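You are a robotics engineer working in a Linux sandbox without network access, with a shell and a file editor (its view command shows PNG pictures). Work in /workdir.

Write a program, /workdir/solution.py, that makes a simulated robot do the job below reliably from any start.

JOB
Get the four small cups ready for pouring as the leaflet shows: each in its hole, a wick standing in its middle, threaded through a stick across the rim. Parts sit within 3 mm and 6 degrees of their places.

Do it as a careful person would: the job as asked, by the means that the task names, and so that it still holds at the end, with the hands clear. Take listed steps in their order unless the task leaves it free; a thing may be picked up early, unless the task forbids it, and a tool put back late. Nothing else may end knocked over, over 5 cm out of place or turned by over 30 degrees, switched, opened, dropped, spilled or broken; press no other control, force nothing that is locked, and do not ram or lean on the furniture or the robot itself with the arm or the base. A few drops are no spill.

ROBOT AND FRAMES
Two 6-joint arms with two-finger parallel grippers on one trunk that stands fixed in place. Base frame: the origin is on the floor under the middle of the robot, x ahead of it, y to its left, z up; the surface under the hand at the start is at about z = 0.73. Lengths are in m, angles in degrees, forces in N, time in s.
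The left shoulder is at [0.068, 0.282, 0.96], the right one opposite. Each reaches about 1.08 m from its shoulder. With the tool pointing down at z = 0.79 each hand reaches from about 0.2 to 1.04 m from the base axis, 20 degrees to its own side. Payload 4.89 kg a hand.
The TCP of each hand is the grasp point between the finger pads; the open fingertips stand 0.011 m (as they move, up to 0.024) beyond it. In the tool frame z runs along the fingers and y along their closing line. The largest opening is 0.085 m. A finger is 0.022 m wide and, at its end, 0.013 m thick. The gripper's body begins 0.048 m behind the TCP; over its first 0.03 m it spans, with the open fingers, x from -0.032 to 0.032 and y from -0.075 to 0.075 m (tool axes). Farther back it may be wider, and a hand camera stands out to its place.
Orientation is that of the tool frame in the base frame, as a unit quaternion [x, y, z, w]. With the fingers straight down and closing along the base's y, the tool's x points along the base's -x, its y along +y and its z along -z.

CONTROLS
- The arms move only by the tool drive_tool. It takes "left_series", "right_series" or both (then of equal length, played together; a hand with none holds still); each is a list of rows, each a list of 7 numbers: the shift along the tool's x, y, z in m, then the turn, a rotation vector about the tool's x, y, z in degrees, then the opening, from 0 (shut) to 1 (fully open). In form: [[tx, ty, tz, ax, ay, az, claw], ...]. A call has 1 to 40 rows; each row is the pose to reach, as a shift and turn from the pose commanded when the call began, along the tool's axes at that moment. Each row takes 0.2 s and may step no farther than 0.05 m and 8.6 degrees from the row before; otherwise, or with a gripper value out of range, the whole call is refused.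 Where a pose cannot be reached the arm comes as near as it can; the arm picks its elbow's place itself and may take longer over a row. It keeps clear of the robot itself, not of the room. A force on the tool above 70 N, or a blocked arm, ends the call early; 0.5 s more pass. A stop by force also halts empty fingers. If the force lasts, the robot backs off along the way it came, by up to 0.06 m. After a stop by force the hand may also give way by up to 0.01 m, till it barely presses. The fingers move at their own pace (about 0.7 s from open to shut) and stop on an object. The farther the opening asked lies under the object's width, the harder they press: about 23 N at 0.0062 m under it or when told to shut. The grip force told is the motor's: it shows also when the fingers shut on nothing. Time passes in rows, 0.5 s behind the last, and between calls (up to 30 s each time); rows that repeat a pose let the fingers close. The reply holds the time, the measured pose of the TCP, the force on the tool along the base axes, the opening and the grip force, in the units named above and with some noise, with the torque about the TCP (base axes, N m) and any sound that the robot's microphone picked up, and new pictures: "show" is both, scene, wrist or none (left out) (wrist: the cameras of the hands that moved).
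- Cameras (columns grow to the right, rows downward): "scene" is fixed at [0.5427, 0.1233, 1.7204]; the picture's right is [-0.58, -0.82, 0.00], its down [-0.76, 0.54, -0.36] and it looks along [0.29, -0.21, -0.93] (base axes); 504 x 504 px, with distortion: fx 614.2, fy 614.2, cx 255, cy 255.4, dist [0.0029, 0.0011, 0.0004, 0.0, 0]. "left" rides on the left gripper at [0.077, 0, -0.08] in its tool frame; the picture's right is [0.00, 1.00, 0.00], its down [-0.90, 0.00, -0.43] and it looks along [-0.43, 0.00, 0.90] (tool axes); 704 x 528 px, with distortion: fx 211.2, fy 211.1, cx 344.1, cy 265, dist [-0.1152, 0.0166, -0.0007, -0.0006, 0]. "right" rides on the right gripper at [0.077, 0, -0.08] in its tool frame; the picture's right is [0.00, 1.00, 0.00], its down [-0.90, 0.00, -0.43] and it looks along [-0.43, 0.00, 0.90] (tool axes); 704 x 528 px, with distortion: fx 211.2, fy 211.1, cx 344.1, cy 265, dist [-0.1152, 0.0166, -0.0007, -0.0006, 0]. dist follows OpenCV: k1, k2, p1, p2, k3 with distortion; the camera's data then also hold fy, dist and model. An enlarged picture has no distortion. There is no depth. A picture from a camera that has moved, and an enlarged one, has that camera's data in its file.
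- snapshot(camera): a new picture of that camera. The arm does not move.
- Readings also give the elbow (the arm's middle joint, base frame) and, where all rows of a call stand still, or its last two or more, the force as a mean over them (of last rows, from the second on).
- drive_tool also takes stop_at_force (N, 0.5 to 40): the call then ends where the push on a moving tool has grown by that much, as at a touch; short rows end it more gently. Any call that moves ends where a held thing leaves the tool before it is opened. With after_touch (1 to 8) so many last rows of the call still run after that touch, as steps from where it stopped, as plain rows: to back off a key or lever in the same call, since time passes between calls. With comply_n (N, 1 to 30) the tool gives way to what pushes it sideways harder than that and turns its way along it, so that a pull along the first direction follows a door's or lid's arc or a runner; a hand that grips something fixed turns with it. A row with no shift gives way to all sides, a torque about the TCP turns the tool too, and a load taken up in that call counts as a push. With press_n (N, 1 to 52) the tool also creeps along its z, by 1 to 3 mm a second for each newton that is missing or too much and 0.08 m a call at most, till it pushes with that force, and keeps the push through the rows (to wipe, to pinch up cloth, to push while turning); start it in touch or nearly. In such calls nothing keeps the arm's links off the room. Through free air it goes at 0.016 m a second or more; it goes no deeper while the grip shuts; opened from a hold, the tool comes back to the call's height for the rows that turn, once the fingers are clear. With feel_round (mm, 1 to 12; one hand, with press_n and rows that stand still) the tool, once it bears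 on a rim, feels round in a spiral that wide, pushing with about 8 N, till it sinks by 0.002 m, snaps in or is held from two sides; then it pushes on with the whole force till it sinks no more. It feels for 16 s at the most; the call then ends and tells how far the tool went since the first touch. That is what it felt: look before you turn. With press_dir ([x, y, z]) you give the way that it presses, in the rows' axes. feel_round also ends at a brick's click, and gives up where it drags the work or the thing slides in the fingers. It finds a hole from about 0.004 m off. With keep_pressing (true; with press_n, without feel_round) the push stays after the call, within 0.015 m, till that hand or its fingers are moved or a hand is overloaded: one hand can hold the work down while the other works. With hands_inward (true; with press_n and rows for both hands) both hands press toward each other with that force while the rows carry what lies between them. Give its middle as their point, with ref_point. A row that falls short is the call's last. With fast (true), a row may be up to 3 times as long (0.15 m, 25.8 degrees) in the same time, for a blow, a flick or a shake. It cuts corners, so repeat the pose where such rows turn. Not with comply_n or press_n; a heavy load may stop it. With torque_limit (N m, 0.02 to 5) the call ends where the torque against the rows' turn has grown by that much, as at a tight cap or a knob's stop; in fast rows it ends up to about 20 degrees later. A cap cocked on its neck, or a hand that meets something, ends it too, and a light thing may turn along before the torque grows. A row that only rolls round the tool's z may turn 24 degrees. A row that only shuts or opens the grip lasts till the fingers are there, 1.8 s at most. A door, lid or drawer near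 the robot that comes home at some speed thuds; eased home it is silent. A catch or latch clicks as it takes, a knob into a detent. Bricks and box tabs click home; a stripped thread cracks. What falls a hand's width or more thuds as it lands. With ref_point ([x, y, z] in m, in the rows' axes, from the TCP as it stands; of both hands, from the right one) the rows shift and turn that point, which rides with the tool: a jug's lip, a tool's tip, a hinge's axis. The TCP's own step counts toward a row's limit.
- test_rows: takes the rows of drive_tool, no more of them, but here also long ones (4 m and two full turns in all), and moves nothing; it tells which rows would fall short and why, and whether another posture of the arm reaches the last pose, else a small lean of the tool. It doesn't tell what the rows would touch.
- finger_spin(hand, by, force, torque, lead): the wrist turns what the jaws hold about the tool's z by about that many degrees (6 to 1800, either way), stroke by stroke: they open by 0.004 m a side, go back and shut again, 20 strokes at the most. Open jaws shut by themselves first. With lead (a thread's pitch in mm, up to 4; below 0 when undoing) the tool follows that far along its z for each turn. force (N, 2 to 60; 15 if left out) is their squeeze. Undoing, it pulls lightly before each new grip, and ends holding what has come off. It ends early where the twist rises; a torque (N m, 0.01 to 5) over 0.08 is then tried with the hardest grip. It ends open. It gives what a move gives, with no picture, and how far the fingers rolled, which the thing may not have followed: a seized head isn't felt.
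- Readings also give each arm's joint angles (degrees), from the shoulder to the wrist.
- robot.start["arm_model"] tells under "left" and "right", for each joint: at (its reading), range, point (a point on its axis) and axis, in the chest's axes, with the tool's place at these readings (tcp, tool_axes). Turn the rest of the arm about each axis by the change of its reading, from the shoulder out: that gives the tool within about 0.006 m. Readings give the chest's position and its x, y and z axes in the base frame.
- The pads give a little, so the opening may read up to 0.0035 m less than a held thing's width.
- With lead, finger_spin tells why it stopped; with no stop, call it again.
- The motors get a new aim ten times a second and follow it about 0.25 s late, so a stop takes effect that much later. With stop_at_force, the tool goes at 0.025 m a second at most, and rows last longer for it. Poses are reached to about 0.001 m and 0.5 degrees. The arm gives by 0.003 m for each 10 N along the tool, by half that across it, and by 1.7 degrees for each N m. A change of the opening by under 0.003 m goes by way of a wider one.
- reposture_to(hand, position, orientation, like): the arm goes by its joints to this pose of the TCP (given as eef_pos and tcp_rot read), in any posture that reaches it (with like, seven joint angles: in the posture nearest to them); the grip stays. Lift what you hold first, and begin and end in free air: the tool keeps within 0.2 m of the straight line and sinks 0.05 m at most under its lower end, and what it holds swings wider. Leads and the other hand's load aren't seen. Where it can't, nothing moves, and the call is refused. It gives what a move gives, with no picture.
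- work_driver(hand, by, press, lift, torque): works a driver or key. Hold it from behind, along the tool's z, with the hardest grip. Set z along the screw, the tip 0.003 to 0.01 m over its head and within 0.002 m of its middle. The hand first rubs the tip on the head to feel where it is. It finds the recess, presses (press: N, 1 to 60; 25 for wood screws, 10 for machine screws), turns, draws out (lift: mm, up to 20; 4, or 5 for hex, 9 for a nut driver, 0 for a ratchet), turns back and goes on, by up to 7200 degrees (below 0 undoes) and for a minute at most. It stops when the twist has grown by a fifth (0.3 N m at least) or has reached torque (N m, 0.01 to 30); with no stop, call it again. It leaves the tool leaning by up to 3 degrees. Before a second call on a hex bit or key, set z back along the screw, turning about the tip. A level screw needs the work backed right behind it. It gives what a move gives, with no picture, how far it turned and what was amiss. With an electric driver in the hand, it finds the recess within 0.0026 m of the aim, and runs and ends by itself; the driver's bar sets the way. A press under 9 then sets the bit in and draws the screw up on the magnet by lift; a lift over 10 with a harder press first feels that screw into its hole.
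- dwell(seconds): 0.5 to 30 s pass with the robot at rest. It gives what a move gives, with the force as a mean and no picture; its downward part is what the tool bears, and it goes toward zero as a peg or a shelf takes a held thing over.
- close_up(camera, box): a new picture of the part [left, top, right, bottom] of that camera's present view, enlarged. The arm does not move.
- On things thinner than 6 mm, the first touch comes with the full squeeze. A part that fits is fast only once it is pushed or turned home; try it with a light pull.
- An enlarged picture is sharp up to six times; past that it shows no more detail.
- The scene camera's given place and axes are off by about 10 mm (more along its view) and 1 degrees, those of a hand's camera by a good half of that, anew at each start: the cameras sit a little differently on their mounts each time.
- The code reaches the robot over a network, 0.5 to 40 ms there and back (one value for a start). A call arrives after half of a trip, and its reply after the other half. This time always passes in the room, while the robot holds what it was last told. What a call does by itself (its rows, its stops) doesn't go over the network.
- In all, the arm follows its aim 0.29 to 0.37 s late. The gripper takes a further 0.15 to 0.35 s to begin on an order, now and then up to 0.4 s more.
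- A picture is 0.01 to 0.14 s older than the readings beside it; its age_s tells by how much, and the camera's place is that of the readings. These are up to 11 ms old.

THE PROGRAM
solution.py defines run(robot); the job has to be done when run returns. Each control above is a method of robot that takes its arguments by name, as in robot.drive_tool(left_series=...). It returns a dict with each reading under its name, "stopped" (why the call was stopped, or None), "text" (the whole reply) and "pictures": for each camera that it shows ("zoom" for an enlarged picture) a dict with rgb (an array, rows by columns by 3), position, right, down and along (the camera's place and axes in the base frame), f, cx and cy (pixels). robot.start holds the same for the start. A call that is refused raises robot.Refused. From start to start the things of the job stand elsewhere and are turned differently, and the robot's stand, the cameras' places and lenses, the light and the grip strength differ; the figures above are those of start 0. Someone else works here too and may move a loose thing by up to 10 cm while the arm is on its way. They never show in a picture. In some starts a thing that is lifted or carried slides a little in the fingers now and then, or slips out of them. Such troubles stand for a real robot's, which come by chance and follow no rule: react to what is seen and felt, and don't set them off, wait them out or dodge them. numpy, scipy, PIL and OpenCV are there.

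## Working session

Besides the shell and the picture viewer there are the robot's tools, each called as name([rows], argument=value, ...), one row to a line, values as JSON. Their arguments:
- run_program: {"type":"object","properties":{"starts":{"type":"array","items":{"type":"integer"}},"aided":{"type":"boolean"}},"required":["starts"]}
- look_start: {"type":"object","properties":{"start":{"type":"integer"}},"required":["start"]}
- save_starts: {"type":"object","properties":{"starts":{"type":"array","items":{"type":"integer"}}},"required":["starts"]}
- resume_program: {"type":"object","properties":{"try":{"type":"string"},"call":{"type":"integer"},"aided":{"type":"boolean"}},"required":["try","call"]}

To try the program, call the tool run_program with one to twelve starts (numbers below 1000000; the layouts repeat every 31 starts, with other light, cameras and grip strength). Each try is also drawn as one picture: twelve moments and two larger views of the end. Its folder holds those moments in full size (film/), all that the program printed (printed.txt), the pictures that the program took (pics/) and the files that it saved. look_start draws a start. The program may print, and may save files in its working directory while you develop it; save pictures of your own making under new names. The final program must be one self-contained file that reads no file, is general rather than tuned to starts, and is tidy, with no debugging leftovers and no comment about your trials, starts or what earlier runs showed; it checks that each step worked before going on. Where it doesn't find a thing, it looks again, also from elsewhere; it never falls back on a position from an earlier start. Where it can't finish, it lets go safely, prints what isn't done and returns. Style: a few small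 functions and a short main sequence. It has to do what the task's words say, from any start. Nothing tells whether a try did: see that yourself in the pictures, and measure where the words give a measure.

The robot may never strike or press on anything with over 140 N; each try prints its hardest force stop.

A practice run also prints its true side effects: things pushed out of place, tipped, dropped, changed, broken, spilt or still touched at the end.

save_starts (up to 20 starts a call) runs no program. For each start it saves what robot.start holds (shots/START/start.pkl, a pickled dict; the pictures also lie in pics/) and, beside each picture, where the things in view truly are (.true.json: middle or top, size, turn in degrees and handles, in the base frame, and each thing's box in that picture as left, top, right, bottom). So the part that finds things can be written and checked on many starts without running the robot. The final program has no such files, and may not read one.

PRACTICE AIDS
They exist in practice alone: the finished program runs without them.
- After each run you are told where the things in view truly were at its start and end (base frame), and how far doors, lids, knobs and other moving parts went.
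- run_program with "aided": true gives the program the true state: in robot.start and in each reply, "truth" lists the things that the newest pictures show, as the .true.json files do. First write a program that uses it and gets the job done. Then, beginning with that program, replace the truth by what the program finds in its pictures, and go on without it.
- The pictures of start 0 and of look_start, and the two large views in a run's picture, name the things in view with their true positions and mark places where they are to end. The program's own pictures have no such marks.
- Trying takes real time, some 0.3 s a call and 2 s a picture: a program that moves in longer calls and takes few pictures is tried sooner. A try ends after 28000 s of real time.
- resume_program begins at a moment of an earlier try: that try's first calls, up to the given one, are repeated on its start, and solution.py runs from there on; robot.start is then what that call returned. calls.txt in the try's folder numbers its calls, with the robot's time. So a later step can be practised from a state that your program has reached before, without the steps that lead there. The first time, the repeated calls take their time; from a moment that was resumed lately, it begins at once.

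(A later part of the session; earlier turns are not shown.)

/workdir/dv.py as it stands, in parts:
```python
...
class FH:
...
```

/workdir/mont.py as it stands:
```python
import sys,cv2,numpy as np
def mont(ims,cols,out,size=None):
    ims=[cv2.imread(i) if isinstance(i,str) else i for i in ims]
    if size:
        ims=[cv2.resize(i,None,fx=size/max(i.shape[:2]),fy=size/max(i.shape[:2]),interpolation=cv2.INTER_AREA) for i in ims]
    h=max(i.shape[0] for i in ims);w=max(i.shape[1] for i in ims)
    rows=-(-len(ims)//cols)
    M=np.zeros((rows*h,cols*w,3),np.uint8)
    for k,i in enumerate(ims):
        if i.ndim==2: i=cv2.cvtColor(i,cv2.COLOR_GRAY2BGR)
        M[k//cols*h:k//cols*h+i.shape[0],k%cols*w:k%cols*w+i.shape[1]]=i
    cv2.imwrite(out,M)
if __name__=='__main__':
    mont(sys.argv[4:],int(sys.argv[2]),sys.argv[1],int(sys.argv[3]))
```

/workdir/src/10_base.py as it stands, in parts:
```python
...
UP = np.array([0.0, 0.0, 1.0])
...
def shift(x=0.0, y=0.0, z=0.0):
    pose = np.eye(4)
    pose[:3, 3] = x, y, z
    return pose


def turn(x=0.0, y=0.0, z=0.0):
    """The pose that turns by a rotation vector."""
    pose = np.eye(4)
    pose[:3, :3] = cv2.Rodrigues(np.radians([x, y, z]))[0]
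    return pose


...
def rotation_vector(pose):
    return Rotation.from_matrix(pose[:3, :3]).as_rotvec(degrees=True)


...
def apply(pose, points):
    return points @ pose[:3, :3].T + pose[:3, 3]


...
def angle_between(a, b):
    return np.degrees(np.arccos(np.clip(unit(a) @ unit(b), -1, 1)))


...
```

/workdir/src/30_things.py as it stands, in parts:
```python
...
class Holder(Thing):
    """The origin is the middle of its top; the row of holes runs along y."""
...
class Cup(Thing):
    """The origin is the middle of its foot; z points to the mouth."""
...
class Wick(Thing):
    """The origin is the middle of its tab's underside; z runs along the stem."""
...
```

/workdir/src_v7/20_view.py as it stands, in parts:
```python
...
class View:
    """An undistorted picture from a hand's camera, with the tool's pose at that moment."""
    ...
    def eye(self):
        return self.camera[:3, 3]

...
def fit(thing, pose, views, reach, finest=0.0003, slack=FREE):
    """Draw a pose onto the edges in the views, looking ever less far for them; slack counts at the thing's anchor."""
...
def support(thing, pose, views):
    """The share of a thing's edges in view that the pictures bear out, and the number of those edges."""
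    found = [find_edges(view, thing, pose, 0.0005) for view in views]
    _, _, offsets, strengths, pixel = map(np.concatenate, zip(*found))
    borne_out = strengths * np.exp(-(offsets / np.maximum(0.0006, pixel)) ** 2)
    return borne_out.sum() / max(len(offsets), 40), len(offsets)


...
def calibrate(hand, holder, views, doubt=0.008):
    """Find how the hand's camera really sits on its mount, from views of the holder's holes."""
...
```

```bash
cd /workdir; cat > t40.py <<'E'
# cache: calibration views + close views of things whose true place is logged
import glob,pickle,os,numpy as np
os.makedirs('cal',exist_ok=True)
for f in sorted(glob.glob('runs/*/log100.pkl')):
    run=f.split('/')[1]
    L=[e for g in sorted(glob.glob(f'runs/{run}/log10[01].pkl')) for e in pickle.load(open(g,'rb'))]
    sides=''.join(e['side'][0] for e in L)
    k=sides.find('llllrrrr')
    if k<0 or k>12 or not np.allclose(L[k]['mount'],np.eye(4)): print(run,'skip',sides[:30]);continue
    keep=dict(left=L[k:k+4],right=L[k+4:k+8],pairs=[],holder=[])
    for a,b in zip(L[k+8:],L[k+9:]):
        fa,fb=a.get('fits',[]),b.get('fits',[])
        if fa and fb and a['side']==b['side'] and np.array_equal(fa[0][1],fb[0][1]) and a['width']>0.0:
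            keep['pairs'].append((a,b))
    keep['pairs']=keep['pairs'][:16]
    pickle.dump(keep,open(f'cal/{run}.pkl','wb'))
    print(run,k,len(keep['pairs']),[(p[0]['side'][0],p[0]['fits'][0][0][0]) for p in keep['pairs']][:10])
E
python3 t40.py; du -sh cal; df -h . | tail -1
```

```text
025_start73 1 16 [('l', 'W'), ('l', 'W'), ('l', 'W'), ('l', 'W'), ('l', 'W'), ('l', 'W'), ('l', 'W'), ('l', 'W'), ('l', 'W'), ('l', 'W')]
025_start80 1 16 [('l', 'W'), ('l', 'W'), ('l', 'W'), ('l', 'W'), ('r', 'C'), ('r', 'H'), ('l', 'C'), ('l', 'H'), ('r', 'C'), ('r', 'H')]
025_start82 1 16 [('l', 'W'), ('l', 'W'), ('l', 'W'), ('l', 'W'), ('r', 'C'), ('r', 'H'), ('l', 'C'), ('l', 'H'), ('r', 'C'), ('r', 'H')]
025_start92 1 16 [('l', 'W'), ('l', 'W'), ('l', 'W'), ('l', 'W'), ('l', 'C'), ('l', 'H'), ('l', 'C'), ('l', 'H'), ('r', 'C'), ('r', 'H')]
026_start104 1 16 [('l', 'W'), ('l', 'W'), ('l', 'W'), ('l', 'W'), ('r', 'C'), ('r', 'H'), ('l', 'C'), ('l', 'H'), ('r', 'C'), ('r', 'H')]
026_start38 1 16 [('l', 'W'), ('l', 'W'), ('l', 'W'), ('l', 'W'), ('r', 'C'), ('r', 'H'), ('l', 'C'), ('l', 'H'), ('r', 'C'), ('r', 'H')]
026_start40 1 16 [('l', 'W'), ('l', 'W'), ('l', 'W'), ('l', 'W'), ('l', 'C'), ('l', 'H'), ('l', 'C'), ('l', 'H'), ('r', 'C'), ('r', 'H')]
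026_start50 1 16 [('l', 'W'), ('l', 'W'), ('l', 'W'), ('l', 'W'), ('r', 'C'), ('r', 'H'), ('l', 'C'), ('l', 'H'), ('r', 'C'), ('r', 'H')]
027_start104 1 16 [('l', 'W'), ('l', 'W'), ('l', 'W'), ('l', 'W'), ('r', 'C'), ('r', 'H'), ('l', 'C'), ('l', 'H'), ('r', 'C'), ('r', 'H')]
027_start44 1 16 [('l', 'W'), ('l', 'W'), ('l', 'W'), ('l', 'W'), ('l', 'C'), ('l', 'H'), ('l', 'C'), ('l', 'H'), ('l', 'W'), ('l', 'W')]
027_start46 1 16 [('l', 'W'), ('l', 'W'), ('l', 'W'), ('l', 'W'), ('r', 'C'), ('r', 'H'), ('l', 'C'), ('l', 'H'), ('r', 'C'), ('r', 'H')]
027_start47 1 16 [('l', 'W'), ('l', 'W'), ('l', 'W'), ('l', 'W'), ('r', 'C'), ('r', 'H'), ('l', 'C'), ('l', 'H'), ('r', 'C'), ('r', 'H')]
027_start56 1 16 [('l', 'W'), ('l', 'W'), ('l', 'W'), ('l', 'W'), ('r', 'C'), ('r', 'H'), ('l', 'C'), ('l', 'H'), ('r', 'C'), ('r', 'H')]
027_start57 1 16 [('l', 'W'), ('l', 'W'), ('l', 'W'), ('l', 'W'), ('l', 'C'), ('l', 'W'), ('l', 'W'), ('l', 'W'), ('l', 'W'), ('l', 'C')]
028_start39 1 16 [('l', 'W'), ('l', 'W'), ('l', 'W'), ('l', 'W'), ('r', 'C'), ('r', 'H'), ('l', 'C'), ('l', 'H'), ('r', 'C'), ('r', 'H')]
028_start52 1 16 [('l', 'W'), ('l', 'W'), ('l', 'W'), ('l', 'W'), ('r', 'C'), ('r', 'H'), ('l', 'C'), ('l', 'H'), ('r', 'C'), ('r', 'H')]
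028_start54 1 16 [('l', 'W'), ('l', 'W'), ('l', 'W'), ('l', 'W'), ('r', 'C'), ('r', 'H'), ('l', 'C'), ('l', 'H'), ('r', 'C'), ('r', 'H')]
028_start55 1 16 [('l', 'W'), ('l', 'W'), ('l', 'W'), ('l', 'W'), ('r', 'C'), ('r', 'H'), ('l', 'C'), ('l', 'H'), ('l', 'W'), ('l', 'W')]
028_start58 1 16 [('l', 'W'), ('l', 'W'), ('l', 'W'), ('l', 'W'), ('r', 'C'), ('r', 'H'), ('l', 'C'), ('l', 'H'), ('r', 'C'), ('r', 'H')]
028_start59 1 16 [('l', 'W'), ('l', 'W'), ('l', 'W'), ('l', 'W'), ('r', 'C'), ('r', 'H'), ('l', 'C'), ('l', 'H'), ('r', 'C'), ('r', 'H')]
028_start62 1 16 [('l', 'W'), ('l', 'W'), ('l', 'W'), ('l', 'W'), ('r', 'C'), ('r', 'H'), ('l', 'C'), ('l', 'H'), ('l', 'W'), ('l', 'W')]
028_start63 1 16 [('l', 'W'), ('l', 'W'), ('l', 'W'), ('l', 'W'), ('r', 'C'), ('r', 'H'), ('l', 'C'), ('l', 'H'), ('r', 'C'), ('r', 'H')]
030_start1016 3 0 []
030_start38 1 0 []
030_start52 1 0 []
030_start82 1 0 []
031_start1014 1 16 [('l', 'W'), ('l', 'W'), ('l', 'W'), ('l', 'W'), ('r', 'C'), ('r', 'H'), ('l', 'C'), ('l', 'H'), ('l', 'W'), ('l', 'W')]
031_start1024 1 16 [('l', 'W'), ('l', 'W'), ('l', 'W'), ('l', 'W'), ('r', 'C'), ('r', 'H'), ('l', 'C'), ('l', 'H'), ('r', 'C'), ('r', 'H')]
031_start1025 1 16 [('l', 'W'), ('l', 'W'), ('l', 'W'), ('l', 'W'), ('r', 'C'), ('r', 'H'), ('l', 'C'), ('l', 'H'), ('l', 'W'), ('l', 'W')]
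031_start1026 1 16 [('l', 'W'), ('l', 'W'), ('l', 'W'), ('l', 'W'), ('r', 'C'), ('r', 'H'), ('l', 'C'), ('l', 'H'), ('r', 'C'), ('r', 'H')]
031_start1027 6 16 [('l', 'W'), ('l', 'W'), ('l', 'W'), ('l', 'W'), ('r', 'C'), ('r', 'H'), ('l', 'C'), ('l', 'H'), ('r', 'C'), ('r', 'H')]
031_start1028 1 16 [('l', 'W'), ('l', 'W'), ('l', 'W'), ('l', 'W'), ('r', 'C'), ('r', 'H'), ('l', 'C'), ('l', 'H'), ('r', 'C'), ('r', 'H')]
031_start1029 1 16 [('l', 'W'), ('l', 'W'), ('l', 'W'), ('l', 'W'), ('r', 'C'), ('r', 'H'), ('l', 'C'), ('l', 'H'), ('r', 'C'), ('r', 'H')]
031_start52 1 16 [('l', 'W'), ('l', 'W'), ('l', 'W'), ('l', 'W'), ('r', 'C'), ('r', 'H'), ('l', 'C'), ('l', 'H'), ('l', 'W'), ('l', 'W')]
500M	cal
/dev/vda        252G  7.5G   74G  10% /
```

```bash
cd /workdir; cat > t41.py <<'E'
# compare ways to calibrate: error of the things measured afterwards
from dv import *
import os
def view(e,h):
    h.width=e['width'];p=dict(e['pic']);p['rgb']=cv2.imdecode(p['jpg'],1);v=View(p,h,e['tool']);v.e=e;v.rgb=p['rgb'];v.index=0;return v
def truth(e,key,c):
    T=[t for t in e['truth'] if key in t['name']]
    return np.array(min(T,key=lambda t:np.linalg.norm(c-t['centre']))['centre']) if T else None
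def load(run):
    K=pickle.load(open(f'cal/{run}.pkl','rb'));out={}
    for side in('left','right'):
        h=FH(side);h.calibrated=False;V=[view(e,h) for e in K[side]];h.calibrated=True
        P=[]
        for a,b in K['pairs']:
            n,T,w=a['fits'][0]
            if a['side']!=side or n not in('Cup','Wick'): continue
            t=Cup('blue',T) if n=='Cup' else Wick(T)
            c=apply(T,(0.031 if n=='Cup' else 0.045)*UP);tr=truth(a,'paper cup' if n=='Cup' else 'wick',c)
            if tr is None or np.linalg.norm(tr-c)>0.008 or angle_between(T[:3,2],UP)>4: continue
            P.append((t,[view(a,h),view(b,h)],tr,0.031 if n=='Cup' else 0.045))
        out[side]=h,V,P[:4]
    c=[t['centre'] for e in K['left'] for t in e['truth'] if 'holder' in t['name']]
    return out,(np.array([*c[0][:2],0.767]) if c else None)
def evaluate(h,P):
    E=[];S=[]
    for t,V,tr,z in P:
        T=fit(t,t.pose,V,0.005,slack=(0.02,0.02,0.02,0.1,0.1,0.1));E.append(apply(T,z*UP)-tr);S.append(support(t,T,V)[0])
    return np.mean(E,0)*1000,np.mean(S)
def tinted(k):
    H=Holder();H.tint=(1.0,-k,0.0);return H
if __name__=='__main__':
    runs=sorted(f[:-4] for f in os.listdir('cal'))[int(sys.argv[1])::2]
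    ks=[float(k) for k in sys.argv[2:]]
    for run in runs:
        D,c=load(run)
        if c is None: continue
        for side,(h,V,P) in D.items():
            if not P: continue
            s=f'{run:14s} {side[0]}'
            for k in ks:
                H=tinted(k);H.pose=shift(*c+[-0.003,0.003,0])@turn(z=0.5);h.mount_error=np.eye(4)
                T=calibrate(h,H,V);e,sh=evaluate(h,P)
                s+=' | %.2f %5.1f %4.1f %4.1f %.2f'%(support(H,T,V)[0],*e,sh)
            print(s,flush=True)
E
export OMP_NUM_THREADS=1 OPENBLAS_NUM_THREADS=1; (python3 t41.py 0 0.8 0.6 0.4 0.2 0 > a0.txt & python3 t41.py 1 0.8 0.6 0.4 0.2 0 > a1.txt; wait); sort a0.txt a1.txt
```

```text
025_start73    l | 0.68   0.2 -0.1 -0.1 0.79 | 0.65   0.3 -0.1  0.5 0.80 | 0.62   0.3 -0.1  0.6 0.80 | 0.58   0.3 -0.0  0.6 0.80 | 0.55   0.3 -0.0  0.6 0.80
025_start80    l | 0.68   0.0  0.2 -0.4 0.84 | 0.62   0.1  0.1 -0.1 0.84 | 0.57   0.2  0.1 -0.1 0.84 | 0.53   0.3  0.1  0.4 0.84 | 0.48   1.2 -0.3  4.8 0.83
025_start80    r | 0.63   0.3  0.1  0.2 0.77 | 0.59   0.2 -0.0  0.2 0.78 | 0.54   0.2 -0.1  0.0 0.79 | 0.52   0.2 -0.1  0.2 0.79 | 0.50   0.4 -0.1  0.3 0.79
025_start82    l | 0.42  -0.1  0.3 -1.0 0.77 | 0.38  -0.8  0.4  0.3 0.76 | 0.39  -0.8  0.5  1.3 0.77 | 0.40  -1.1 -0.0  1.1 0.76 | 0.40  -1.1  0.0  1.4 0.75
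025_start82    r | 0.47   0.1  0.3 -0.1 0.78 | 0.47   0.2  0.4 -0.2 0.78 | 0.42   1.3  0.9  5.7 0.71 | 0.42   1.3  0.9  5.9 0.67 | 0.43   1.4  1.0  6.1 0.64
025_start92    l | 0.69   0.2  0.3 -0.5 0.81 | 0.66   0.2  0.3 -0.3 0.81 | 0.61   0.3  0.4 -0.2 0.81 | 0.58   0.4  0.4 -0.0 0.81 | 0.55   0.4  0.4  0.1 0.81
025_start92    r | 0.57   0.1  1.0  0.4 0.78 | 0.50   0.0  1.1  0.5 0.78 | 0.44   0.1  1.1  0.8 0.78 | 0.40   0.5  1.7  4.7 0.62 | 0.40   1.0  1.3  3.4 0.69
026_start104   l | 0.67  -0.3  0.5 -0.1 0.82 | 0.63  -0.3  0.5  0.1 0.82 | 0.59  -0.3  0.6  0.0 0.82 | 0.56  -0.2  0.6  0.3 0.82 | 0.54  -0.1  0.6  0.4 0.82
026_start104   r | 0.67  -0.6  0.1  0.2 0.79 | 0.63  -0.4  0.2  0.4 0.79 | 0.59  -0.4  0.2  0.4 0.79 | 0.55  -0.4  0.2  0.5 0.79 | 0.54  -0.3  0.2  0.5 0.79
026_start38    l | 0.48   0.1  0.2 -0.9 0.79 | 0.39  -0.4  0.6  4.1 0.79 | 0.39  -0.3  0.5  4.3 0.79 | 0.39  -0.9  0.3  1.6 0.79 | 0.40  -0.9  0.4  1.8 0.79
026_start38    r | 0.60  -0.1  0.5  0.3 0.79 | 0.57   0.0  0.5  0.6 0.78 | 0.53   0.1  0.5  0.6 0.78 | 0.51   0.2  0.5  0.8 0.77 | 0.46   1.1  0.6  3.5 0.69
026_start40    l | 0.70   0.4 -0.0 -1.1 0.85 | 0.66   0.5 -0.0 -1.0 0.85 | 0.63   0.5 -0.0 -0.9 0.85 | 0.62   0.6  0.0 -0.8 0.85 | 0.60   0.7  0.0 -0.6 0.85
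026_start40    r | 0.68   0.1  0.2  0.1 0.76 | 0.66   0.1  0.3  0.2 0.77 | 0.64   0.1  0.3  0.1 0.77 | 0.62   0.1  0.3  0.2 0.77 | 0.59   0.1  0.3  0.3 0.77
026_start50    l | 0.76   0.3  0.2  0.5 0.80 | 0.72   0.3  0.2  0.6 0.80 | 0.68   0.3  0.2  0.6 0.80 | 0.65   0.3  0.2  0.7 0.80 | 0.61   0.4  0.2  0.8 0.80
026_start50    r | 0.76   0.1 -0.4  0.3 0.78 | 0.72   0.1 -0.4  0.6 0.77 | 0.68   0.1 -0.4  0.5 0.77 | 0.64   0.1 -0.4  0.6 0.77 | 0.61   0.2 -0.4  0.6 0.77
027_start104   l | 0.67  -0.4  0.6  0.3 0.82 | 0.63  -0.3  0.6  0.4 0.82 | 0.58  -0.3  0.6  0.4 0.82 | 0.55  -0.2  0.6  0.7 0.82 | 0.53  -0.1  0.7  0.9 0.82
027_start104   r | 0.67  -0.3  0.4  0.0 0.80 | 0.63  -0.2  0.5  0.1 0.80 | 0.59  -0.1  0.5  0.2 0.80 | 0.56  -0.1  0.4  0.3 0.80 | 0.54  -0.0  0.4  0.3 0.80
027_start44    l | 0.74  -0.1  0.2  0.4 0.73 | 0.71  -0.1  0.2  0.5 0.73 | 0.69  -0.1  0.2  0.5 0.73 | 0.67  -0.1  0.2  0.5 0.73 | 0.65  -0.1  0.2  0.4 0.73
027_start44    r | 0.70   0.1  0.4  0.9 0.73 | 0.63   0.1  0.4  0.9 0.73 | 0.56   0.1  0.4  0.8 0.73 | 0.52   0.1  0.4  0.8 0.73 | 0.50   0.1  0.3  0.9 0.73
027_start46    l | 0.75   0.0 -0.3  0.1 0.83 | 0.70   0.1 -0.4  0.3 0.83 | 0.63   0.1 -0.5  0.2 0.83 | 0.58   0.2 -0.5  0.3 0.83 | 0.54   0.2 -0.4  0.4 0.83
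027_start46    r | 0.76  -0.3 -0.5 -0.5 0.81 | 0.70  -0.2 -0.4 -0.5 0.81 | 0.66  -0.2 -0.4 -0.5 0.81 | 0.61  -0.2 -0.4 -0.4 0.81 | 0.59  -0.2 -0.4 -0.3 0.81
027_start47    l | 0.73  -0.1 -0.1 -0.0 0.84 | 0.68  -0.0 -0.1  0.2 0.84 | 0.64   0.0 -0.1  0.4 0.84 | 0.60   0.1 -0.0  0.5 0.83 | 0.57   0.2 -0.0  0.5 0.84
027_start47    r | 0.65  -0.3 -0.1 -0.4 0.82 | 0.59  -0.3 -0.1 -0.2 0.82 | 0.54  -0.4 -0.1 -0.3 0.82 | 0.49  -1.0 -0.1  0.3 0.78 | 0.45   0.8  0.6  4.5 0.81
027_start56    l | 0.78   0.4  0.1 -0.1 0.85 | 0.72   0.4  0.0  0.0 0.85 | 0.67   0.5  0.1  0.1 0.85 | 0.62   0.5  0.1  0.2 0.85 | 0.59   0.6  0.1  0.4 0.85
027_start56    r | 0.75   0.3  0.5  0.0 0.79 | 0.68   0.4  0.6  0.2 0.79 | 0.62   0.4  0.6  0.2 0.79 | 0.57   0.4  0.6  0.1 0.79 | 0.55   0.5  0.5  0.3 0.79
027_start57    l | 0.65  -0.0  0.2 -0.2 0.79 | 0.65  -0.0  0.2 -0.1 0.80 | 0.62  -0.1  0.2 -0.1 0.79 | 0.59  -0.7  0.1 -1.0 0.79 | 0.57  -0.9  0.0 -0.8 0.80
028_start39    l | 0.69   0.1  0.0 -0.4 0.82 | 0.65   0.2  0.0 -0.2 0.82 | 0.61   0.3  0.0  0.1 0.82 | 0.58   0.4  0.1  0.3 0.82 | 0.56   0.5  0.1  0.4 0.82
028_start39    r | 0.69   0.2 -0.1  0.2 0.76 | 0.63   0.2 -0.0  0.2 0.75 | 0.57   0.2 -0.0  0.2 0.75 | 0.54   0.3 -0.0  0.2 0.75 | 0.51   0.4 -0.0  0.5 0.75
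028_start52    l | 0.76   0.2  0.3 -0.1 0.87 | 0.69   0.3  0.4  0.1 0.88 | 0.63   0.2  0.4 -0.1 0.87 | 0.59   0.0  0.3 -0.5 0.88 | 0.56  -0.4  0.2 -1.1 0.89
028_start52    r | 0.48  -0.1  0.6 -0.0 0.65 | 0.44  -0.2  0.6  0.1 0.67 | 0.39   1.3  0.5  3.9 0.73 | 0.37   1.2  0.9  6.0 0.71 | 0.38   1.3  0.9  5.6 0.71
028_start54    l | 0.72   0.2 -0.0 -0.4 0.80 | 0.66   0.2 -0.0 -0.3 0.80 | 0.63   0.3 -0.1 -0.3 0.80 | 0.60   0.4 -0.0 -0.2 0.80 | 0.58   0.5 -0.0 -0.2 0.80
028_start54    r | 0.65   0.3 -0.2  0.1 0.74 | 0.57   0.1 -0.1 -0.0 0.74 | 0.52  -0.0 -0.1 -0.3 0.74 | 0.47   0.2  0.1  2.1 0.73 | 0.48   0.2  0.1  2.3 0.73
028_start55    l | 0.74  -0.2  0.3 -0.7 0.85 | 0.74  -0.1  0.4 -0.6 0.85 | 0.71  -0.2  0.3 -0.5 0.85 | 0.69  -0.2  0.4 -0.5 0.85 | 0.67  -0.2  0.4 -0.5 0.85
028_start55    r | 0.72  -0.1  0.5  0.5 0.81 | 0.71   0.0  0.5  0.7 0.81 | 0.68   0.0  0.5  0.7 0.81 | 0.66   0.1  0.5  0.8 0.81 | 0.64   0.1  0.5  0.8 0.81
028_start58    l | 0.75   0.1  0.4  0.6 0.86 | 0.68   0.2  0.4  0.7 0.86 | 0.63   0.2  0.5  0.7 0.86 | 0.58   0.3  0.5  0.7 0.86 | 0.54  -0.4  0.3 -0.0 0.86
028_start58    r | 0.75  -0.2  0.2  0.3 0.79 | 0.72  -0.2  0.2  0.4 0.79 | 0.67  -0.1  0.2  0.5 0.79 | 0.64  -0.1  0.2  0.7 0.79 | 0.62  -0.1  0.2  0.7 0.79
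028_start59    l | 0.76   0.3  0.2  0.4 0.79 | 0.69   0.4  0.2  0.4 0.79 | 0.64   0.4  0.3  0.5 0.79 | 0.60   0.3  0.3  0.5 0.79 | 0.58   0.3  0.3  0.4 0.79
028_start59    r | 0.65   0.1 -0.3 -0.3 0.71 | 0.56   0.1 -0.3 -0.1 0.73 | 0.48   0.1 -0.3  0.1 0.72 | 0.44   0.0 -0.1  2.7 0.72 | 0.42   1.1  0.3  4.9 0.75
028_start62    l | 0.74   0.0 -0.1 -0.3 0.75 | 0.69   0.1 -0.1 -0.2 0.76 | 0.62   0.2 -0.1 -0.1 0.76 | 0.57   0.2 -0.1 -0.1 0.76 | 0.54   0.2 -0.0 -0.1 0.76
028_start62    r | 0.73  -0.1 -0.3  0.2 0.75 | 0.67  -0.1 -0.3  0.2 0.75 | 0.60  -0.1 -0.4  0.2 0.75 | 0.56  -0.0 -0.4  0.2 0.75 | 0.53   0.1 -0.4  0.3 0.75
028_start63    l | 0.72   0.4  0.1 -0.3 0.78 | 0.68   0.5  0.1 -0.1 0.78 | 0.65   0.6  0.1  0.0 0.78 | 0.62   0.6  0.1  0.1 0.78 | 0.59   0.7  0.1  0.3 0.78
028_start63    r | 0.69  -0.1  0.0  0.2 0.79 | 0.65  -0.1  0.0  0.3 0.78 | 0.62  -0.2  0.1  0.2 0.76 | 0.59  -0.2  0.0  0.2 0.76 | 0.57  -0.1  0.0  0.4 0.75
031_start1014  l | 0.71  -0.0  0.0  0.4 0.69 | 0.64   0.1 -0.0  0.6 0.69 | 0.58   0.2 -0.0  0.6 0.69 | 0.56   0.3  0.1  0.5 0.69 | 0.55   0.4  0.1  0.6 0.69
031_start1014  r | 0.68  -0.2 -0.8 -0.1 0.79 | 0.62  -0.2 -0.8  0.0 0.79 | 0.58  -0.2 -0.7 -0.0 0.79 | 0.56  -0.1 -0.7  0.1 0.80 | 0.54  -0.1 -0.7  0.1 0.80
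031_start1024  l | 0.54   0.1  0.1  0.2 0.74 | 0.50   0.2  0.1  0.4 0.75 | 0.47   0.3  0.1  0.4 0.75 | 0.45   0.5  0.1  0.2 0.76 | 0.44   0.6  0.1  0.3 0.76
031_start1024  r | 0.60  -0.2  0.4 -0.4 0.78 | 0.57  -0.1  0.3 -0.0 0.77 | 0.53  -0.1  0.3  0.1 0.76 | 0.49  -0.3  0.4  1.0 0.76 | 0.49  -0.2  0.3  1.1 0.78
031_start1025  l | 0.71   0.1  0.6 -0.3 0.78 | 0.67   0.2  0.6 -0.2 0.78 | 0.63   0.3  0.7 -0.2 0.78 | 0.59   0.3  0.7 -0.2 0.78 | 0.57  -0.1  0.6 -0.5 0.78
031_start1025  r | 0.69  -0.2  0.2 -0.1 0.77 | 0.67  -0.1  0.2 -0.0 0.77 | 0.64  -0.0  0.2  0.1 0.77 | 0.62  -0.0  0.2  0.1 0.77 | 0.61  -0.1  0.2  0.1 0.77
031_start1026  l | 0.63  -0.1  0.2  0.4 0.77 | 0.55  -0.1  0.2  0.4 0.77 | 0.51  -0.0  0.2  0.3 0.77 | 0.47  -0.2  0.2  0.1 0.77 | 0.45  -1.1  0.2 -1.1 0.77
031_start1026  r | 0.59   0.0  0.9  0.8 0.75 | 0.54   0.0  0.9  0.7 0.75 | 0.48  -0.0  0.9  0.7 0.75 | 0.44   1.0  0.9  3.6 0.74 | 0.43   1.2  0.9  4.1 0.74
031_start1027  l | 0.27  -0.4  1.1  3.4 0.82 | 0.34  -0.6  1.0  5.2 0.85 | 0.36  -0.6  0.8  4.3 0.85 | 0.37  -0.3  0.1  1.2 0.85 | 0.39  -0.2  0.2  1.0 0.85
031_start1027  r | 0.57   0.1  0.3 -0.3 0.76 | 0.55   0.1  0.3 -0.4 0.76 | 0.52   0.1  0.3 -0.5 0.76 | 0.50   0.1  0.2 -0.6 0.75 | 0.48   0.2  0.2 -0.6 0.75
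031_start1028  l | 0.68   0.2  0.1 -0.1 0.81 | 0.65   0.2  0.1  0.1 0.81 | 0.61   0.3  0.1  0.2 0.80 | 0.58   0.3  0.1  0.3 0.80 | 0.55   0.0  0.2 -0.0 0.80
031_start1028  r | 0.67  -0.0  0.0  0.1 0.79 | 0.63  -0.1 -0.0 -0.0 0.79 | 0.59  -0.2 -0.1 -0.1 0.79 | 0.56  -0.2 -0.1 -0.1 0.79 | 0.54  -0.1 -0.1 -0.2 0.79
031_start1029  l | 0.67   0.0  0.5 -0.2 0.76 | 0.61   0.1  0.5  0.1 0.76 | 0.57   0.2  0.5  0.1 0.76 | 0.54   0.2  0.5  0.3 0.76 | 0.51   0.4  0.5  1.1 0.76
031_start1029  r | 0.70  -0.0  0.3  0.2 0.80 | 0.63  -0.1  0.3  0.2 0.79 | 0.59  -0.1  0.3  0.1 0.79 | 0.56  -0.1  0.3  0.1 0.79 | 0.54  -0.0  0.3  0.1 0.79
031_start52    l | 0.76   0.2  0.1  0.5 0.88 | 0.70   0.4  0.1  0.7 0.88 | 0.63   0.4  0.1  0.6 0.88 | 0.59   0.4  0.1  0.6 0.88 | 0.56   0.4  0.1  0.4 0.88
031_start52    r | 0.51  -0.3  0.5 -0.2 0.68 | 0.46  -0.4  0.5 -0.3 0.67 | 0.39   1.2  0.4  3.5 0.71 | 0.37   1.5  0.4  4.2 0.70 | 0.37   1.5  0.3  4.2 0.70
```

```bash
cd /workdir; cat > t42.py <<'E'
from t41 import *
cases=[('031_start1027','left'),('025_start82','left'),('025_start82','right'),('026_start38','left'),('028_start52','right'),('031_start52','right'),('025_start92','right'),('031_start1024','left'),('028_start59','right'),('031_start1026','right')]
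for run,side in cases[int(sys.argv[1])::2]:
    D,c=load(run);h,V,P=D[side];print(run,side)
    plain=Holder();plain.tint=None
    for k in (0.8,0.4,0):
        for z in (-0.006,0,0.006):
            H=tinted(k);H.pose=shift(*c+[-0.003,0.003,0])@turn(z=0.5);h.mount_error=shift(z=z)
            T=calibrate(h,H,V);e,sh=evaluate(h,P)
            print('   k%.1f z%2.0f  pink %.3f mid %.3f bright %.3f any %.3f'%(k,z*1000,*[support(t,T,V)[0] for t in(tinted(.8),tinted(.4),tinted(0),plain)]),' err %5.1f %4.1f %4.1f %.2f'%(*e,sh),h.mount_error[:3,3]*1000,rotation_vector(h.mount_error),'hz %.1f'%(T[2,3]*1000),flush=True)
E
export OMP_NUM_THREADS=1 OPENBLAS_NUM_THREADS=1; (python3 t42.py 0 > a0.txt & python3 t42.py 1 > a1.txt; wait); cat a0.txt a1.txt
```

```text
031_start1027 left
   k0.8 z-6  pink 0.271 mid 0.354 bright 0.356 any 0.424  err  -0.6  1.2  4.9 0.84 [-1.24  3.77  5.32] [ 0.3  -0.08 -0.99] hz 768.4
   k0.8 z 0  pink 0.270 mid 0.337 bright 0.340 any 0.409  err  -0.4  1.1  3.4 0.82 [-1.3   3.24  6.48] [ 0.3  -0.06 -1.19] hz 767.2
   k0.8 z 6  pink 0.271 mid 0.335 bright 0.337 any 0.405  err  -0.4  1.1  2.9 0.82 [-1.31  2.98  6.91] [ 0.3  -0.06 -1.26] hz 766.7
   k0.4 z-6  pink 0.263 mid 0.362 bright 0.374 any 0.445  err  -0.6  0.9  4.5 0.85 [-1.67  3.64  5.77] [ 0.35 -0.09 -0.6 ] hz 768.3
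   k0.4 z 0  pink 0.263 mid 0.363 bright 0.375 any 0.447  err  -0.6  0.8  4.3 0.85 [-1.73  3.48  5.95] [ 0.34 -0.08 -0.57] hz 768.1
   k0.4 z 6  pink 0.262 mid 0.358 bright 0.372 any 0.447  err  -0.6  0.8  4.3 0.86 [-1.68  3.17  6.4 ] [ 0.33 -0.13 -0.47] hz 767.7
   k0.0 z-6  pink 0.225 mid 0.362 bright 0.386 any 0.463  err  -0.2  0.3  1.6 0.85 [-2.37  1.27  8.26] [-0.07 -0.04 -0.44] hz 767.0
   k0.0 z 0  pink 0.224 mid 0.364 bright 0.386 any 0.464  err  -0.2  0.2  1.0 0.85 [-2.37  1.23  8.37] [-0.06 -0.05 -0.41] hz 766.9
   k0.0 z 6  pink 0.222 mid 0.363 bright 0.387 any 0.464  err  -0.1  0.2  1.2 0.85 [-2.29  1.13  8.66] [-0.06 -0.09 -0.33] hz 766.7
025_start82 right
   k0.8 z-6  pink 0.472 mid 0.458 bright 0.441 any 0.554  err   0.1  0.3 -0.0 0.78 [3.07 5.08 0.81] [-0.13 -0.29 -0.28] hz 767.0
   k0.8 z 0  pink 0.472 mid 0.459 bright 0.443 any 0.556  err   0.1  0.3 -0.1 0.78 [3.06 5.08 0.9 ] [-0.12 -0.28 -0.29] hz 767.0
   k0.8 z 6  pink 0.457 mid 0.441 bright 0.422 any 0.540  err   0.1  0.4 -0.1 0.78 [3.12 5.05 0.91] [-0.13 -0.28 -0.29] hz 766.9
   k0.4 z-6  pink 0.333 mid 0.420 bright 0.423 any 0.483  err   1.3  0.9  5.8 0.72 [ 5.42 10.86 -2.38] [ 0.34 -0.99 -0.12] hz 769.6
   k0.4 z 0  pink 0.330 mid 0.421 bright 0.424 any 0.482  err   1.3  0.9  5.7 0.71 [ 5.45 10.84 -2.34] [ 0.34 -1.01 -0.09] hz 769.5
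   k0.4 z 6  pink 0.331 mid 0.420 bright 0.423 any 0.484  err   1.3  0.9  5.6 0.72 [ 5.39 10.75 -2.25] [ 0.34 -0.98 -0.13] hz 769.5
   k0.0 z-6  pink 0.323 mid 0.420 bright 0.427 any 0.483  err   1.4  1.0  6.2 0.64 [ 5.7  11.26 -2.55] [ 0.37 -1.12  0.09] hz 769.7
   k0.0 z 0  pink 0.321 mid 0.420 bright 0.427 any 0.484  err   1.4  1.0  6.1 0.64 [ 5.71 11.19 -2.51] [ 0.37 -1.13  0.09] hz 769.7
   k0.0 z 6  pink 0.320 mid 0.419 bright 0.428 any 0.484  err   1.4  1.0  6.0 0.64 [ 5.7  11.16 -2.45] [ 0.37 -1.12  0.09] hz 769.7
028_start52 right
   k0.8 z-6  pink 0.478 mid 0.392 bright 0.354 any 0.525  err  -0.2  0.6  0.1 0.65 [ 4.68 -4.57 -6.55] [-0.61 -0.17  0.03] hz 767.2
   k0.8 z 0  pink 0.480 mid 0.390 bright 0.353 any 0.522  err  -0.1  0.6 -0.0 0.65 [ 4.64 -4.6  -6.49] [-0.61 -0.16  0.03] hz 767.2
   k0.8 z 6  pink 0.480 mid 0.391 bright 0.353 any 0.523  err  -0.2  0.6  0.0 0.65 [ 4.66 -4.57 -6.51] [-0.6  -0.17  0.03] hz 767.2
   k0.4 z-6  pink 0.414 mid 0.387 bright 0.364 any 0.484  err   1.4  0.5  4.1 0.73 [ 3.28  0.32 -8.82] [-0.22 -0.06  0.46] hz 769.8
   k0.4 z 0  pink 0.415 mid 0.387 bright 0.363 any 0.487  err   1.3  0.5  3.9 0.73 [ 3.27  0.01 -8.75] [-0.25 -0.05  0.5 ] hz 769.7
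   k0.4 z 6  pink 0.418 mid 0.388 bright 0.364 any 0.490  err   1.2  0.5  3.7 0.73 [ 3.27 -0.23 -8.65] [-0.27 -0.04  0.49] hz 769.6
   k0.0 z-6  pink 0.351 mid 0.377 bright 0.378 any 0.466  err   1.3  0.9  5.7 0.72 [ 6.8   1.38 -9.89] [-0.16 -0.9   0.25] hz 770.1
   k0.0 z 0  pink 0.355 mid 0.380 bright 0.380 any 0.467  err   1.3  0.9  5.6 0.71 [ 6.74  1.24 -9.8 ] [-0.17 -0.87  0.18] hz 770.0
   k0.0 z 6  pink 0.353 mid 0.379 bright 0.378 any 0.468  err   1.3  0.9  5.6 0.72 [ 6.75  1.28 -9.79] [-0.17 -0.89  0.23] hz 770.0
025_start92 right
   k0.8 z-6  pink 0.576 mid 0.438 bright 0.395 any 0.538  err   0.0  1.0  0.5 0.78 [ 5.46 -1.11  8.42] [-0.02  0.   -0.07] hz 767.4
   k0.8 z 0  pink 0.574 mid 0.439 bright 0.398 any 0.537  err   0.1  1.0  0.4 0.78 [ 5.43 -1.11  8.45] [-0.02  0.01 -0.07] hz 767.4
   k0.8 z 6  pink 0.575 mid 0.439 bright 0.397 any 0.537  err   0.1  1.0  0.5 0.78 [ 5.43 -1.07  8.43] [-0.02  0.01 -0.07] hz 767.4
   k0.4 z-6  pink 0.567 mid 0.444 bright 0.403 any 0.537  err   0.1  1.1  0.8 0.78 [ 5.44 -0.88  8.16] [-0.04  0.01 -0.01] hz 767.7
   k0.4 z 0  pink 0.568 mid 0.441 bright 0.402 any 0.538  err   0.1  1.1  0.8 0.78 [ 5.42 -0.93  8.19] [-0.04  0.02 -0.  ] hz 767.7
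   k0.4 z 6  pink 0.568 mid 0.443 bright 0.402 any 0.537  err   0.0  1.1  0.6 0.78 [ 5.48 -1.08  8.24] [-0.05  0.01 -0.02] hz 767.6
   k0.0 z-6  pink 0.462 mid 0.421 bright 0.406 any 0.504  err   1.0  1.3  3.5 0.68 [4.68 2.02 6.79] [0.19 0.06 0.5 ] hz 769.1
   k0.0 z 0  pink 0.466 mid 0.423 bright 0.405 any 0.507  err   1.0  1.3  3.4 0.69 [4.68 1.95 6.84] [0.18 0.06 0.49] hz 769.1
   k0.0 z 6  pink 0.468 mid 0.424 bright 0.403 any 0.507  err   0.9  1.3  3.3 0.69 [4.73 1.84 6.9 ] [0.17 0.05 0.49] hz 769.0
028_start59 right
   k0.8 z-6  pink 0.653 mid 0.476 bright 0.409 any 0.487  err   0.1 -0.4 -0.3 0.71 [ 0.89  0.28 -0.33] [-0.18  0.34  0.52] hz 766.7
   k0.8 z 0  pink 0.652 mid 0.475 bright 0.407 any 0.486  err   0.1 -0.3 -0.3 0.71 [ 0.89  0.27 -0.32] [-0.18  0.34  0.52] hz 766.7
   k0.8 z 6  pink 0.653 mid 0.473 bright 0.407 any 0.485  err   0.1 -0.3 -0.3 0.71 [ 0.93  0.25 -0.33] [-0.18  0.34  0.51] hz 766.7
   k0.4 z-6  pink 0.640 mid 0.484 bright 0.421 any 0.492  err   0.1 -0.3  0.2 0.72 [ 0.83  0.42 -0.73] [-0.21  0.37  0.57] hz 767.0
   k0.4 z 0  pink 0.640 mid 0.482 bright 0.418 any 0.491  err   0.1 -0.3  0.1 0.72 [ 0.86  0.39 -0.68] [-0.2   0.36  0.57] hz 766.9
   k0.4 z 6  pink 0.638 mid 0.479 bright 0.420 any 0.492  err   0.1 -0.3  0.2 0.71 [ 0.82  0.47 -0.72] [-0.2   0.38  0.55] hz 767.0
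   k0.0 z-6  pink 0.415 mid 0.431 bright 0.413 any 0.448  err   1.1  0.3  4.9 0.74 [ 3.34  5.2  -3.42] [ 0.16 -0.42  0.85] hz 769.1
   k0.0 z 0  pink 0.413 mid 0.430 bright 0.417 any 0.449  err   1.1  0.3  4.9 0.75 [ 3.28  5.24 -3.4 ] [ 0.17 -0.4   0.82] hz 769.1
   k0.0 z 6  pink 0.416 mid 0.429 bright 0.416 any 0.449  err   1.1  0.3  4.8 0.75 [ 3.22  5.14 -3.33] [ 0.16 -0.38  0.82] hz 769.0
025_start82 left
   k0.8 z-6  pink 0.418 mid 0.405 bright 0.395 any 0.470  err  -0.0  0.2 -1.0 0.77 [-1.9   3.96 -5.48] [-0.11 -0.33 -0.01] hz 766.2
   k0.8 z 0  pink 0.419 mid 0.407 bright 0.396 any 0.470  err  -0.1  0.3 -1.0 0.77 [-1.9   3.91 -5.5 ] [-0.11 -0.33 -0.  ] hz 766.2
   k0.8 z 6  pink 0.419 mid 0.407 bright 0.396 any 0.472  err  -0.1  0.2 -1.1 0.77 [-1.91  3.84 -5.42] [-0.12 -0.34  0.  ] hz 766.1
   k0.4 z-6  pink 0.322 mid 0.391 bright 0.391 any 0.437  err  -0.8  0.4  1.4 0.77 [-2.63  4.5  -7.9 ] [-0.13 -0.14 -0.07] hz 766.0
   k0.4 z 0  pink 0.324 mid 0.391 bright 0.390 any 0.439  err  -0.8  0.5  1.3 0.77 [-2.58  4.38 -7.82] [-0.14 -0.15 -0.06] hz 765.9
   k0.4 z 6  pink 0.324 mid 0.391 bright 0.390 any 0.439  err  -0.8  0.4  1.2 0.77 [-2.62  4.36 -7.74] [-0.14 -0.15 -0.06] hz 765.9
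   k0.0 z-6  pink 0.306 mid 0.385 bright 0.400 any 0.438  err  -1.1  0.0  1.5 0.75 [-6.21  4.47 -7.85] [-0.11  0.79 -0.26] hz 766.0
   k0.0 z 0  pink 0.308 mid 0.387 bright 0.402 any 0.441  err  -1.1  0.0  1.4 0.75 [-6.22  4.49 -7.76] [-0.09  0.79 -0.27] hz 766.0
   k0.0 z 6  pink 0.306 mid 0.386 bright 0.399 any 0.438  err  -1.1 -0.0  1.3 0.75 [-6.23  4.47 -7.7 ] [-0.09  0.79 -0.28] hz 765.9
026_start38 left
   k0.8 z-6  pink 0.480 mid 0.409 bright 0.382 any 0.524  err   0.1  0.2 -0.8 0.79 [-1.13 -3.25 -5.45] [-0.16 -0.32 -0.03] hz 766.9
   k0.8 z 0  pink 0.480 mid 0.409 bright 0.384 any 0.525  err   0.1  0.2 -0.9 0.79 [-1.14 -3.32 -5.37] [-0.16 -0.32 -0.03] hz 766.8
   k0.8 z 6  pink 0.480 mid 0.408 bright 0.385 any 0.524  err   0.1  0.2 -1.3 0.79 [-1.17 -3.37 -5.36] [-0.16 -0.32 -0.04] hz 766.8
   k0.4 z-6  pink 0.352 mid 0.393 bright 0.388 any 0.443  err  -0.3  0.5  4.6 0.79 [ -1.82   1.61 -10.05] [ 0.51 -0.06  0.04] hz 768.8
   k0.4 z 0  pink 0.349 mid 0.390 bright 0.385 any 0.445  err  -0.3  0.5  4.3 0.79 [-1.79  1.32 -9.88] [ 0.48 -0.08  0.05] hz 768.7
   k0.4 z 6  pink 0.350 mid 0.391 bright 0.384 any 0.444  err  -0.4  0.5  4.3 0.79 [-1.82  1.13 -9.74] [ 0.47 -0.08  0.09] hz 768.5
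   k0.0 z-6  pink 0.319 mid 0.389 bright 0.396 any 0.461  err  -0.9  0.4  1.9 0.79 [-1.7  -2.82 -8.27] [-0.22 -0.19  0.01] hz 766.5
   k0.0 z 0  pink 0.321 mid 0.389 bright 0.396 any 0.462  err  -0.9  0.4  1.8 0.79 [-1.72 -2.88 -8.19] [-0.22 -0.19  0.01] hz 766.5
   k0.0 z 6  pink 0.322 mid 0.390 bright 0.395 any 0.461  err  -0.9  0.4  1.7 0.79 [-1.71 -2.95 -8.13] [-0.22 -0.2   0.02] hz 766.4
031_start52 right
   k0.8 z-6  pink 0.514 mid 0.402 bright 0.365 any 0.536  err  -0.3  0.5 -0.1 0.68 [ 4.89 -4.41 -6.35] [-0.55 -0.28  0.09] hz 766.7
   k0.8 z 0  pink 0.514 mid 0.402 bright 0.366 any 0.539  err  -0.3  0.5 -0.2 0.68 [ 4.83 -4.46 -6.33] [-0.55 -0.27  0.09] hz 766.7
   k0.8 z 6  pink 0.515 mid 0.401 bright 0.363 any 0.538  err  -0.3  0.5 -0.2 0.67 [ 4.89 -4.48 -6.3 ] [-0.55 -0.28  0.09] hz 766.7
   k0.4 z-6  pink 0.440 mid 0.389 bright 0.368 any 0.486  err   1.2  0.4  3.4 0.71 [ 3.14 -0.16 -8.49] [-0.23 -0.03  0.39] hz 769.0
   k0.4 z 0  pink 0.439 mid 0.391 bright 0.368 any 0.488  err   1.2  0.4  3.5 0.71 [ 3.15 -0.13 -8.49] [-0.23 -0.03  0.38] hz 769.0
   k0.4 z 6  pink 0.445 mid 0.389 bright 0.364 any 0.489  err   1.1  0.4  3.1 0.71 [ 3.26 -0.6  -8.27] [-0.27 -0.04  0.36] hz 768.8
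   k0.0 z-6  pink 0.419 mid 0.391 bright 0.375 any 0.481  err   1.6  0.4  4.3 0.70 [ 2.84  0.77 -9.01] [-0.17  0.05  0.26] hz 769.4
   k0.0 z 0  pink 0.428 mid 0.391 bright 0.374 any 0.481  err   1.5  0.3  4.2 0.70 [ 2.84  0.6  -8.91] [-0.18  0.05  0.26] hz 769.3
   k0.0 z 6  pink 0.424 mid 0.392 bright 0.373 any 0.483  err   1.5  0.3  4.1 0.70 [ 2.84  0.51 -8.88] [-0.19  0.05  0.27] hz 769.2
031_start1024 left
   k0.8 z-6  pink 0.544 mid 0.464 bright 0.417 any 0.552  err   0.1  0.1  0.3 0.74 [ 0.06 -4.9   7.31] [-0.18  0.04  0.31] hz 767.1
   k0.8 z 0  pink 0.543 mid 0.463 bright 0.414 any 0.552  err   0.1  0.1  0.2 0.74 [ 0.06 -4.89  7.32] [-0.18  0.04  0.33] hz 767.1
   k0.8 z 6  pink 0.543 mid 0.463 bright 0.417 any 0.552  err   0.1  0.1  0.2 0.74 [ 0.04 -4.92  7.32] [-0.18  0.05  0.32] hz 767.1
   k0.4 z-6  pink 0.526 mid 0.469 bright 0.433 any 0.560  err   0.4  0.1  0.5 0.75 [ 0.13 -4.48  7.25] [-0.14  0.06  0.22] hz 767.5
   k0.4 z 0  pink 0.526 mid 0.470 bright 0.433 any 0.559  err   0.3  0.1  0.4 0.75 [ 0.12 -4.54  7.28] [-0.15  0.06  0.24] hz 767.4
   k0.4 z 6  pink 0.530 mid 0.469 bright 0.431 any 0.560  err   0.3  0.1  0.4 0.75 [ 0.09 -4.57  7.32] [-0.15  0.07  0.24] hz 767.4
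   k0.0 z-6  pink 0.495 mid 0.467 bright 0.441 any 0.544  err   0.6  0.1  0.3 0.76 [ 0.15 -4.32  7.46] [-0.13  0.09  0.13] hz 767.6
   k0.0 z 0  pink 0.492 mid 0.467 bright 0.441 any 0.544  err   0.6  0.1  0.3 0.76 [ 0.16 -4.36  7.51] [-0.14  0.08  0.14] hz 767.5
   k0.0 z 6  pink 0.490 mid 0.464 bright 0.441 any 0.543  err   0.5  0.1  0.2 0.76 [ 0.18 -4.44  7.55] [-0.14  0.07  0.13] hz 767.5
031_start1026 right
   k0.8 z-6  pink 0.588 mid 0.479 bright 0.427 any 0.521  err   0.0  0.9  0.7 0.75 [ 6.11 -6.07  4.08] [-0.23 -0.31 -0.29] hz 767.6
   k0.8 z 0  pink 0.591 mid 0.479 bright 0.425 any 0.520  err   0.0  0.9  0.8 0.75 [ 6.09 -6.09  4.07] [-0.23 -0.31 -0.28] hz 767.6
   k0.8 z 6  pink 0.588 mid 0.477 bright 0.427 any 0.521  err   0.0  0.9  0.7 0.75 [ 6.07 -6.09  4.1 ] [-0.23 -0.3  -0.3 ] hz 767.6
   k0.4 z-6  pink 0.578 mid 0.480 bright 0.433 any 0.514  err   0.1  0.9  1.0 0.75 [ 5.87 -5.76  3.92] [-0.2  -0.27 -0.19] hz 767.8
   k0.4 z 0  pink 0.578 mid 0.481 bright 0.432 any 0.515  err  -0.0  0.9  0.7 0.75 [ 5.86 -6.12  4.11] [-0.23 -0.26 -0.21] hz 767.6
   k0.4 z 6  pink 0.578 mid 0.483 bright 0.435 any 0.516  err  -0.0  0.9  0.7 0.75 [ 5.81 -6.13  4.14] [-0.23 -0.25 -0.21] hz 767.5
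   k0.0 z-6  pink 0.474 mid 0.454 bright 0.426 any 0.483  err   1.3  0.9  4.6 0.73 [ 5.3  -1.77  1.83] [ 0.13 -0.26 -0.02] hz 769.8
   k0.0 z 0  pink 0.481 mid 0.458 bright 0.428 any 0.490  err   1.2  0.9  4.1 0.74 [ 4.89 -2.24  2.11] [ 0.08 -0.13 -0.05] hz 769.6
   k0.0 z 6  pink 0.488 mid 0.455 bright 0.427 any 0.494  err   1.1  0.9  3.8 0.74 [ 4.8  -2.63  2.33] [ 0.05 -0.1  -0.08] hz 769.4
```

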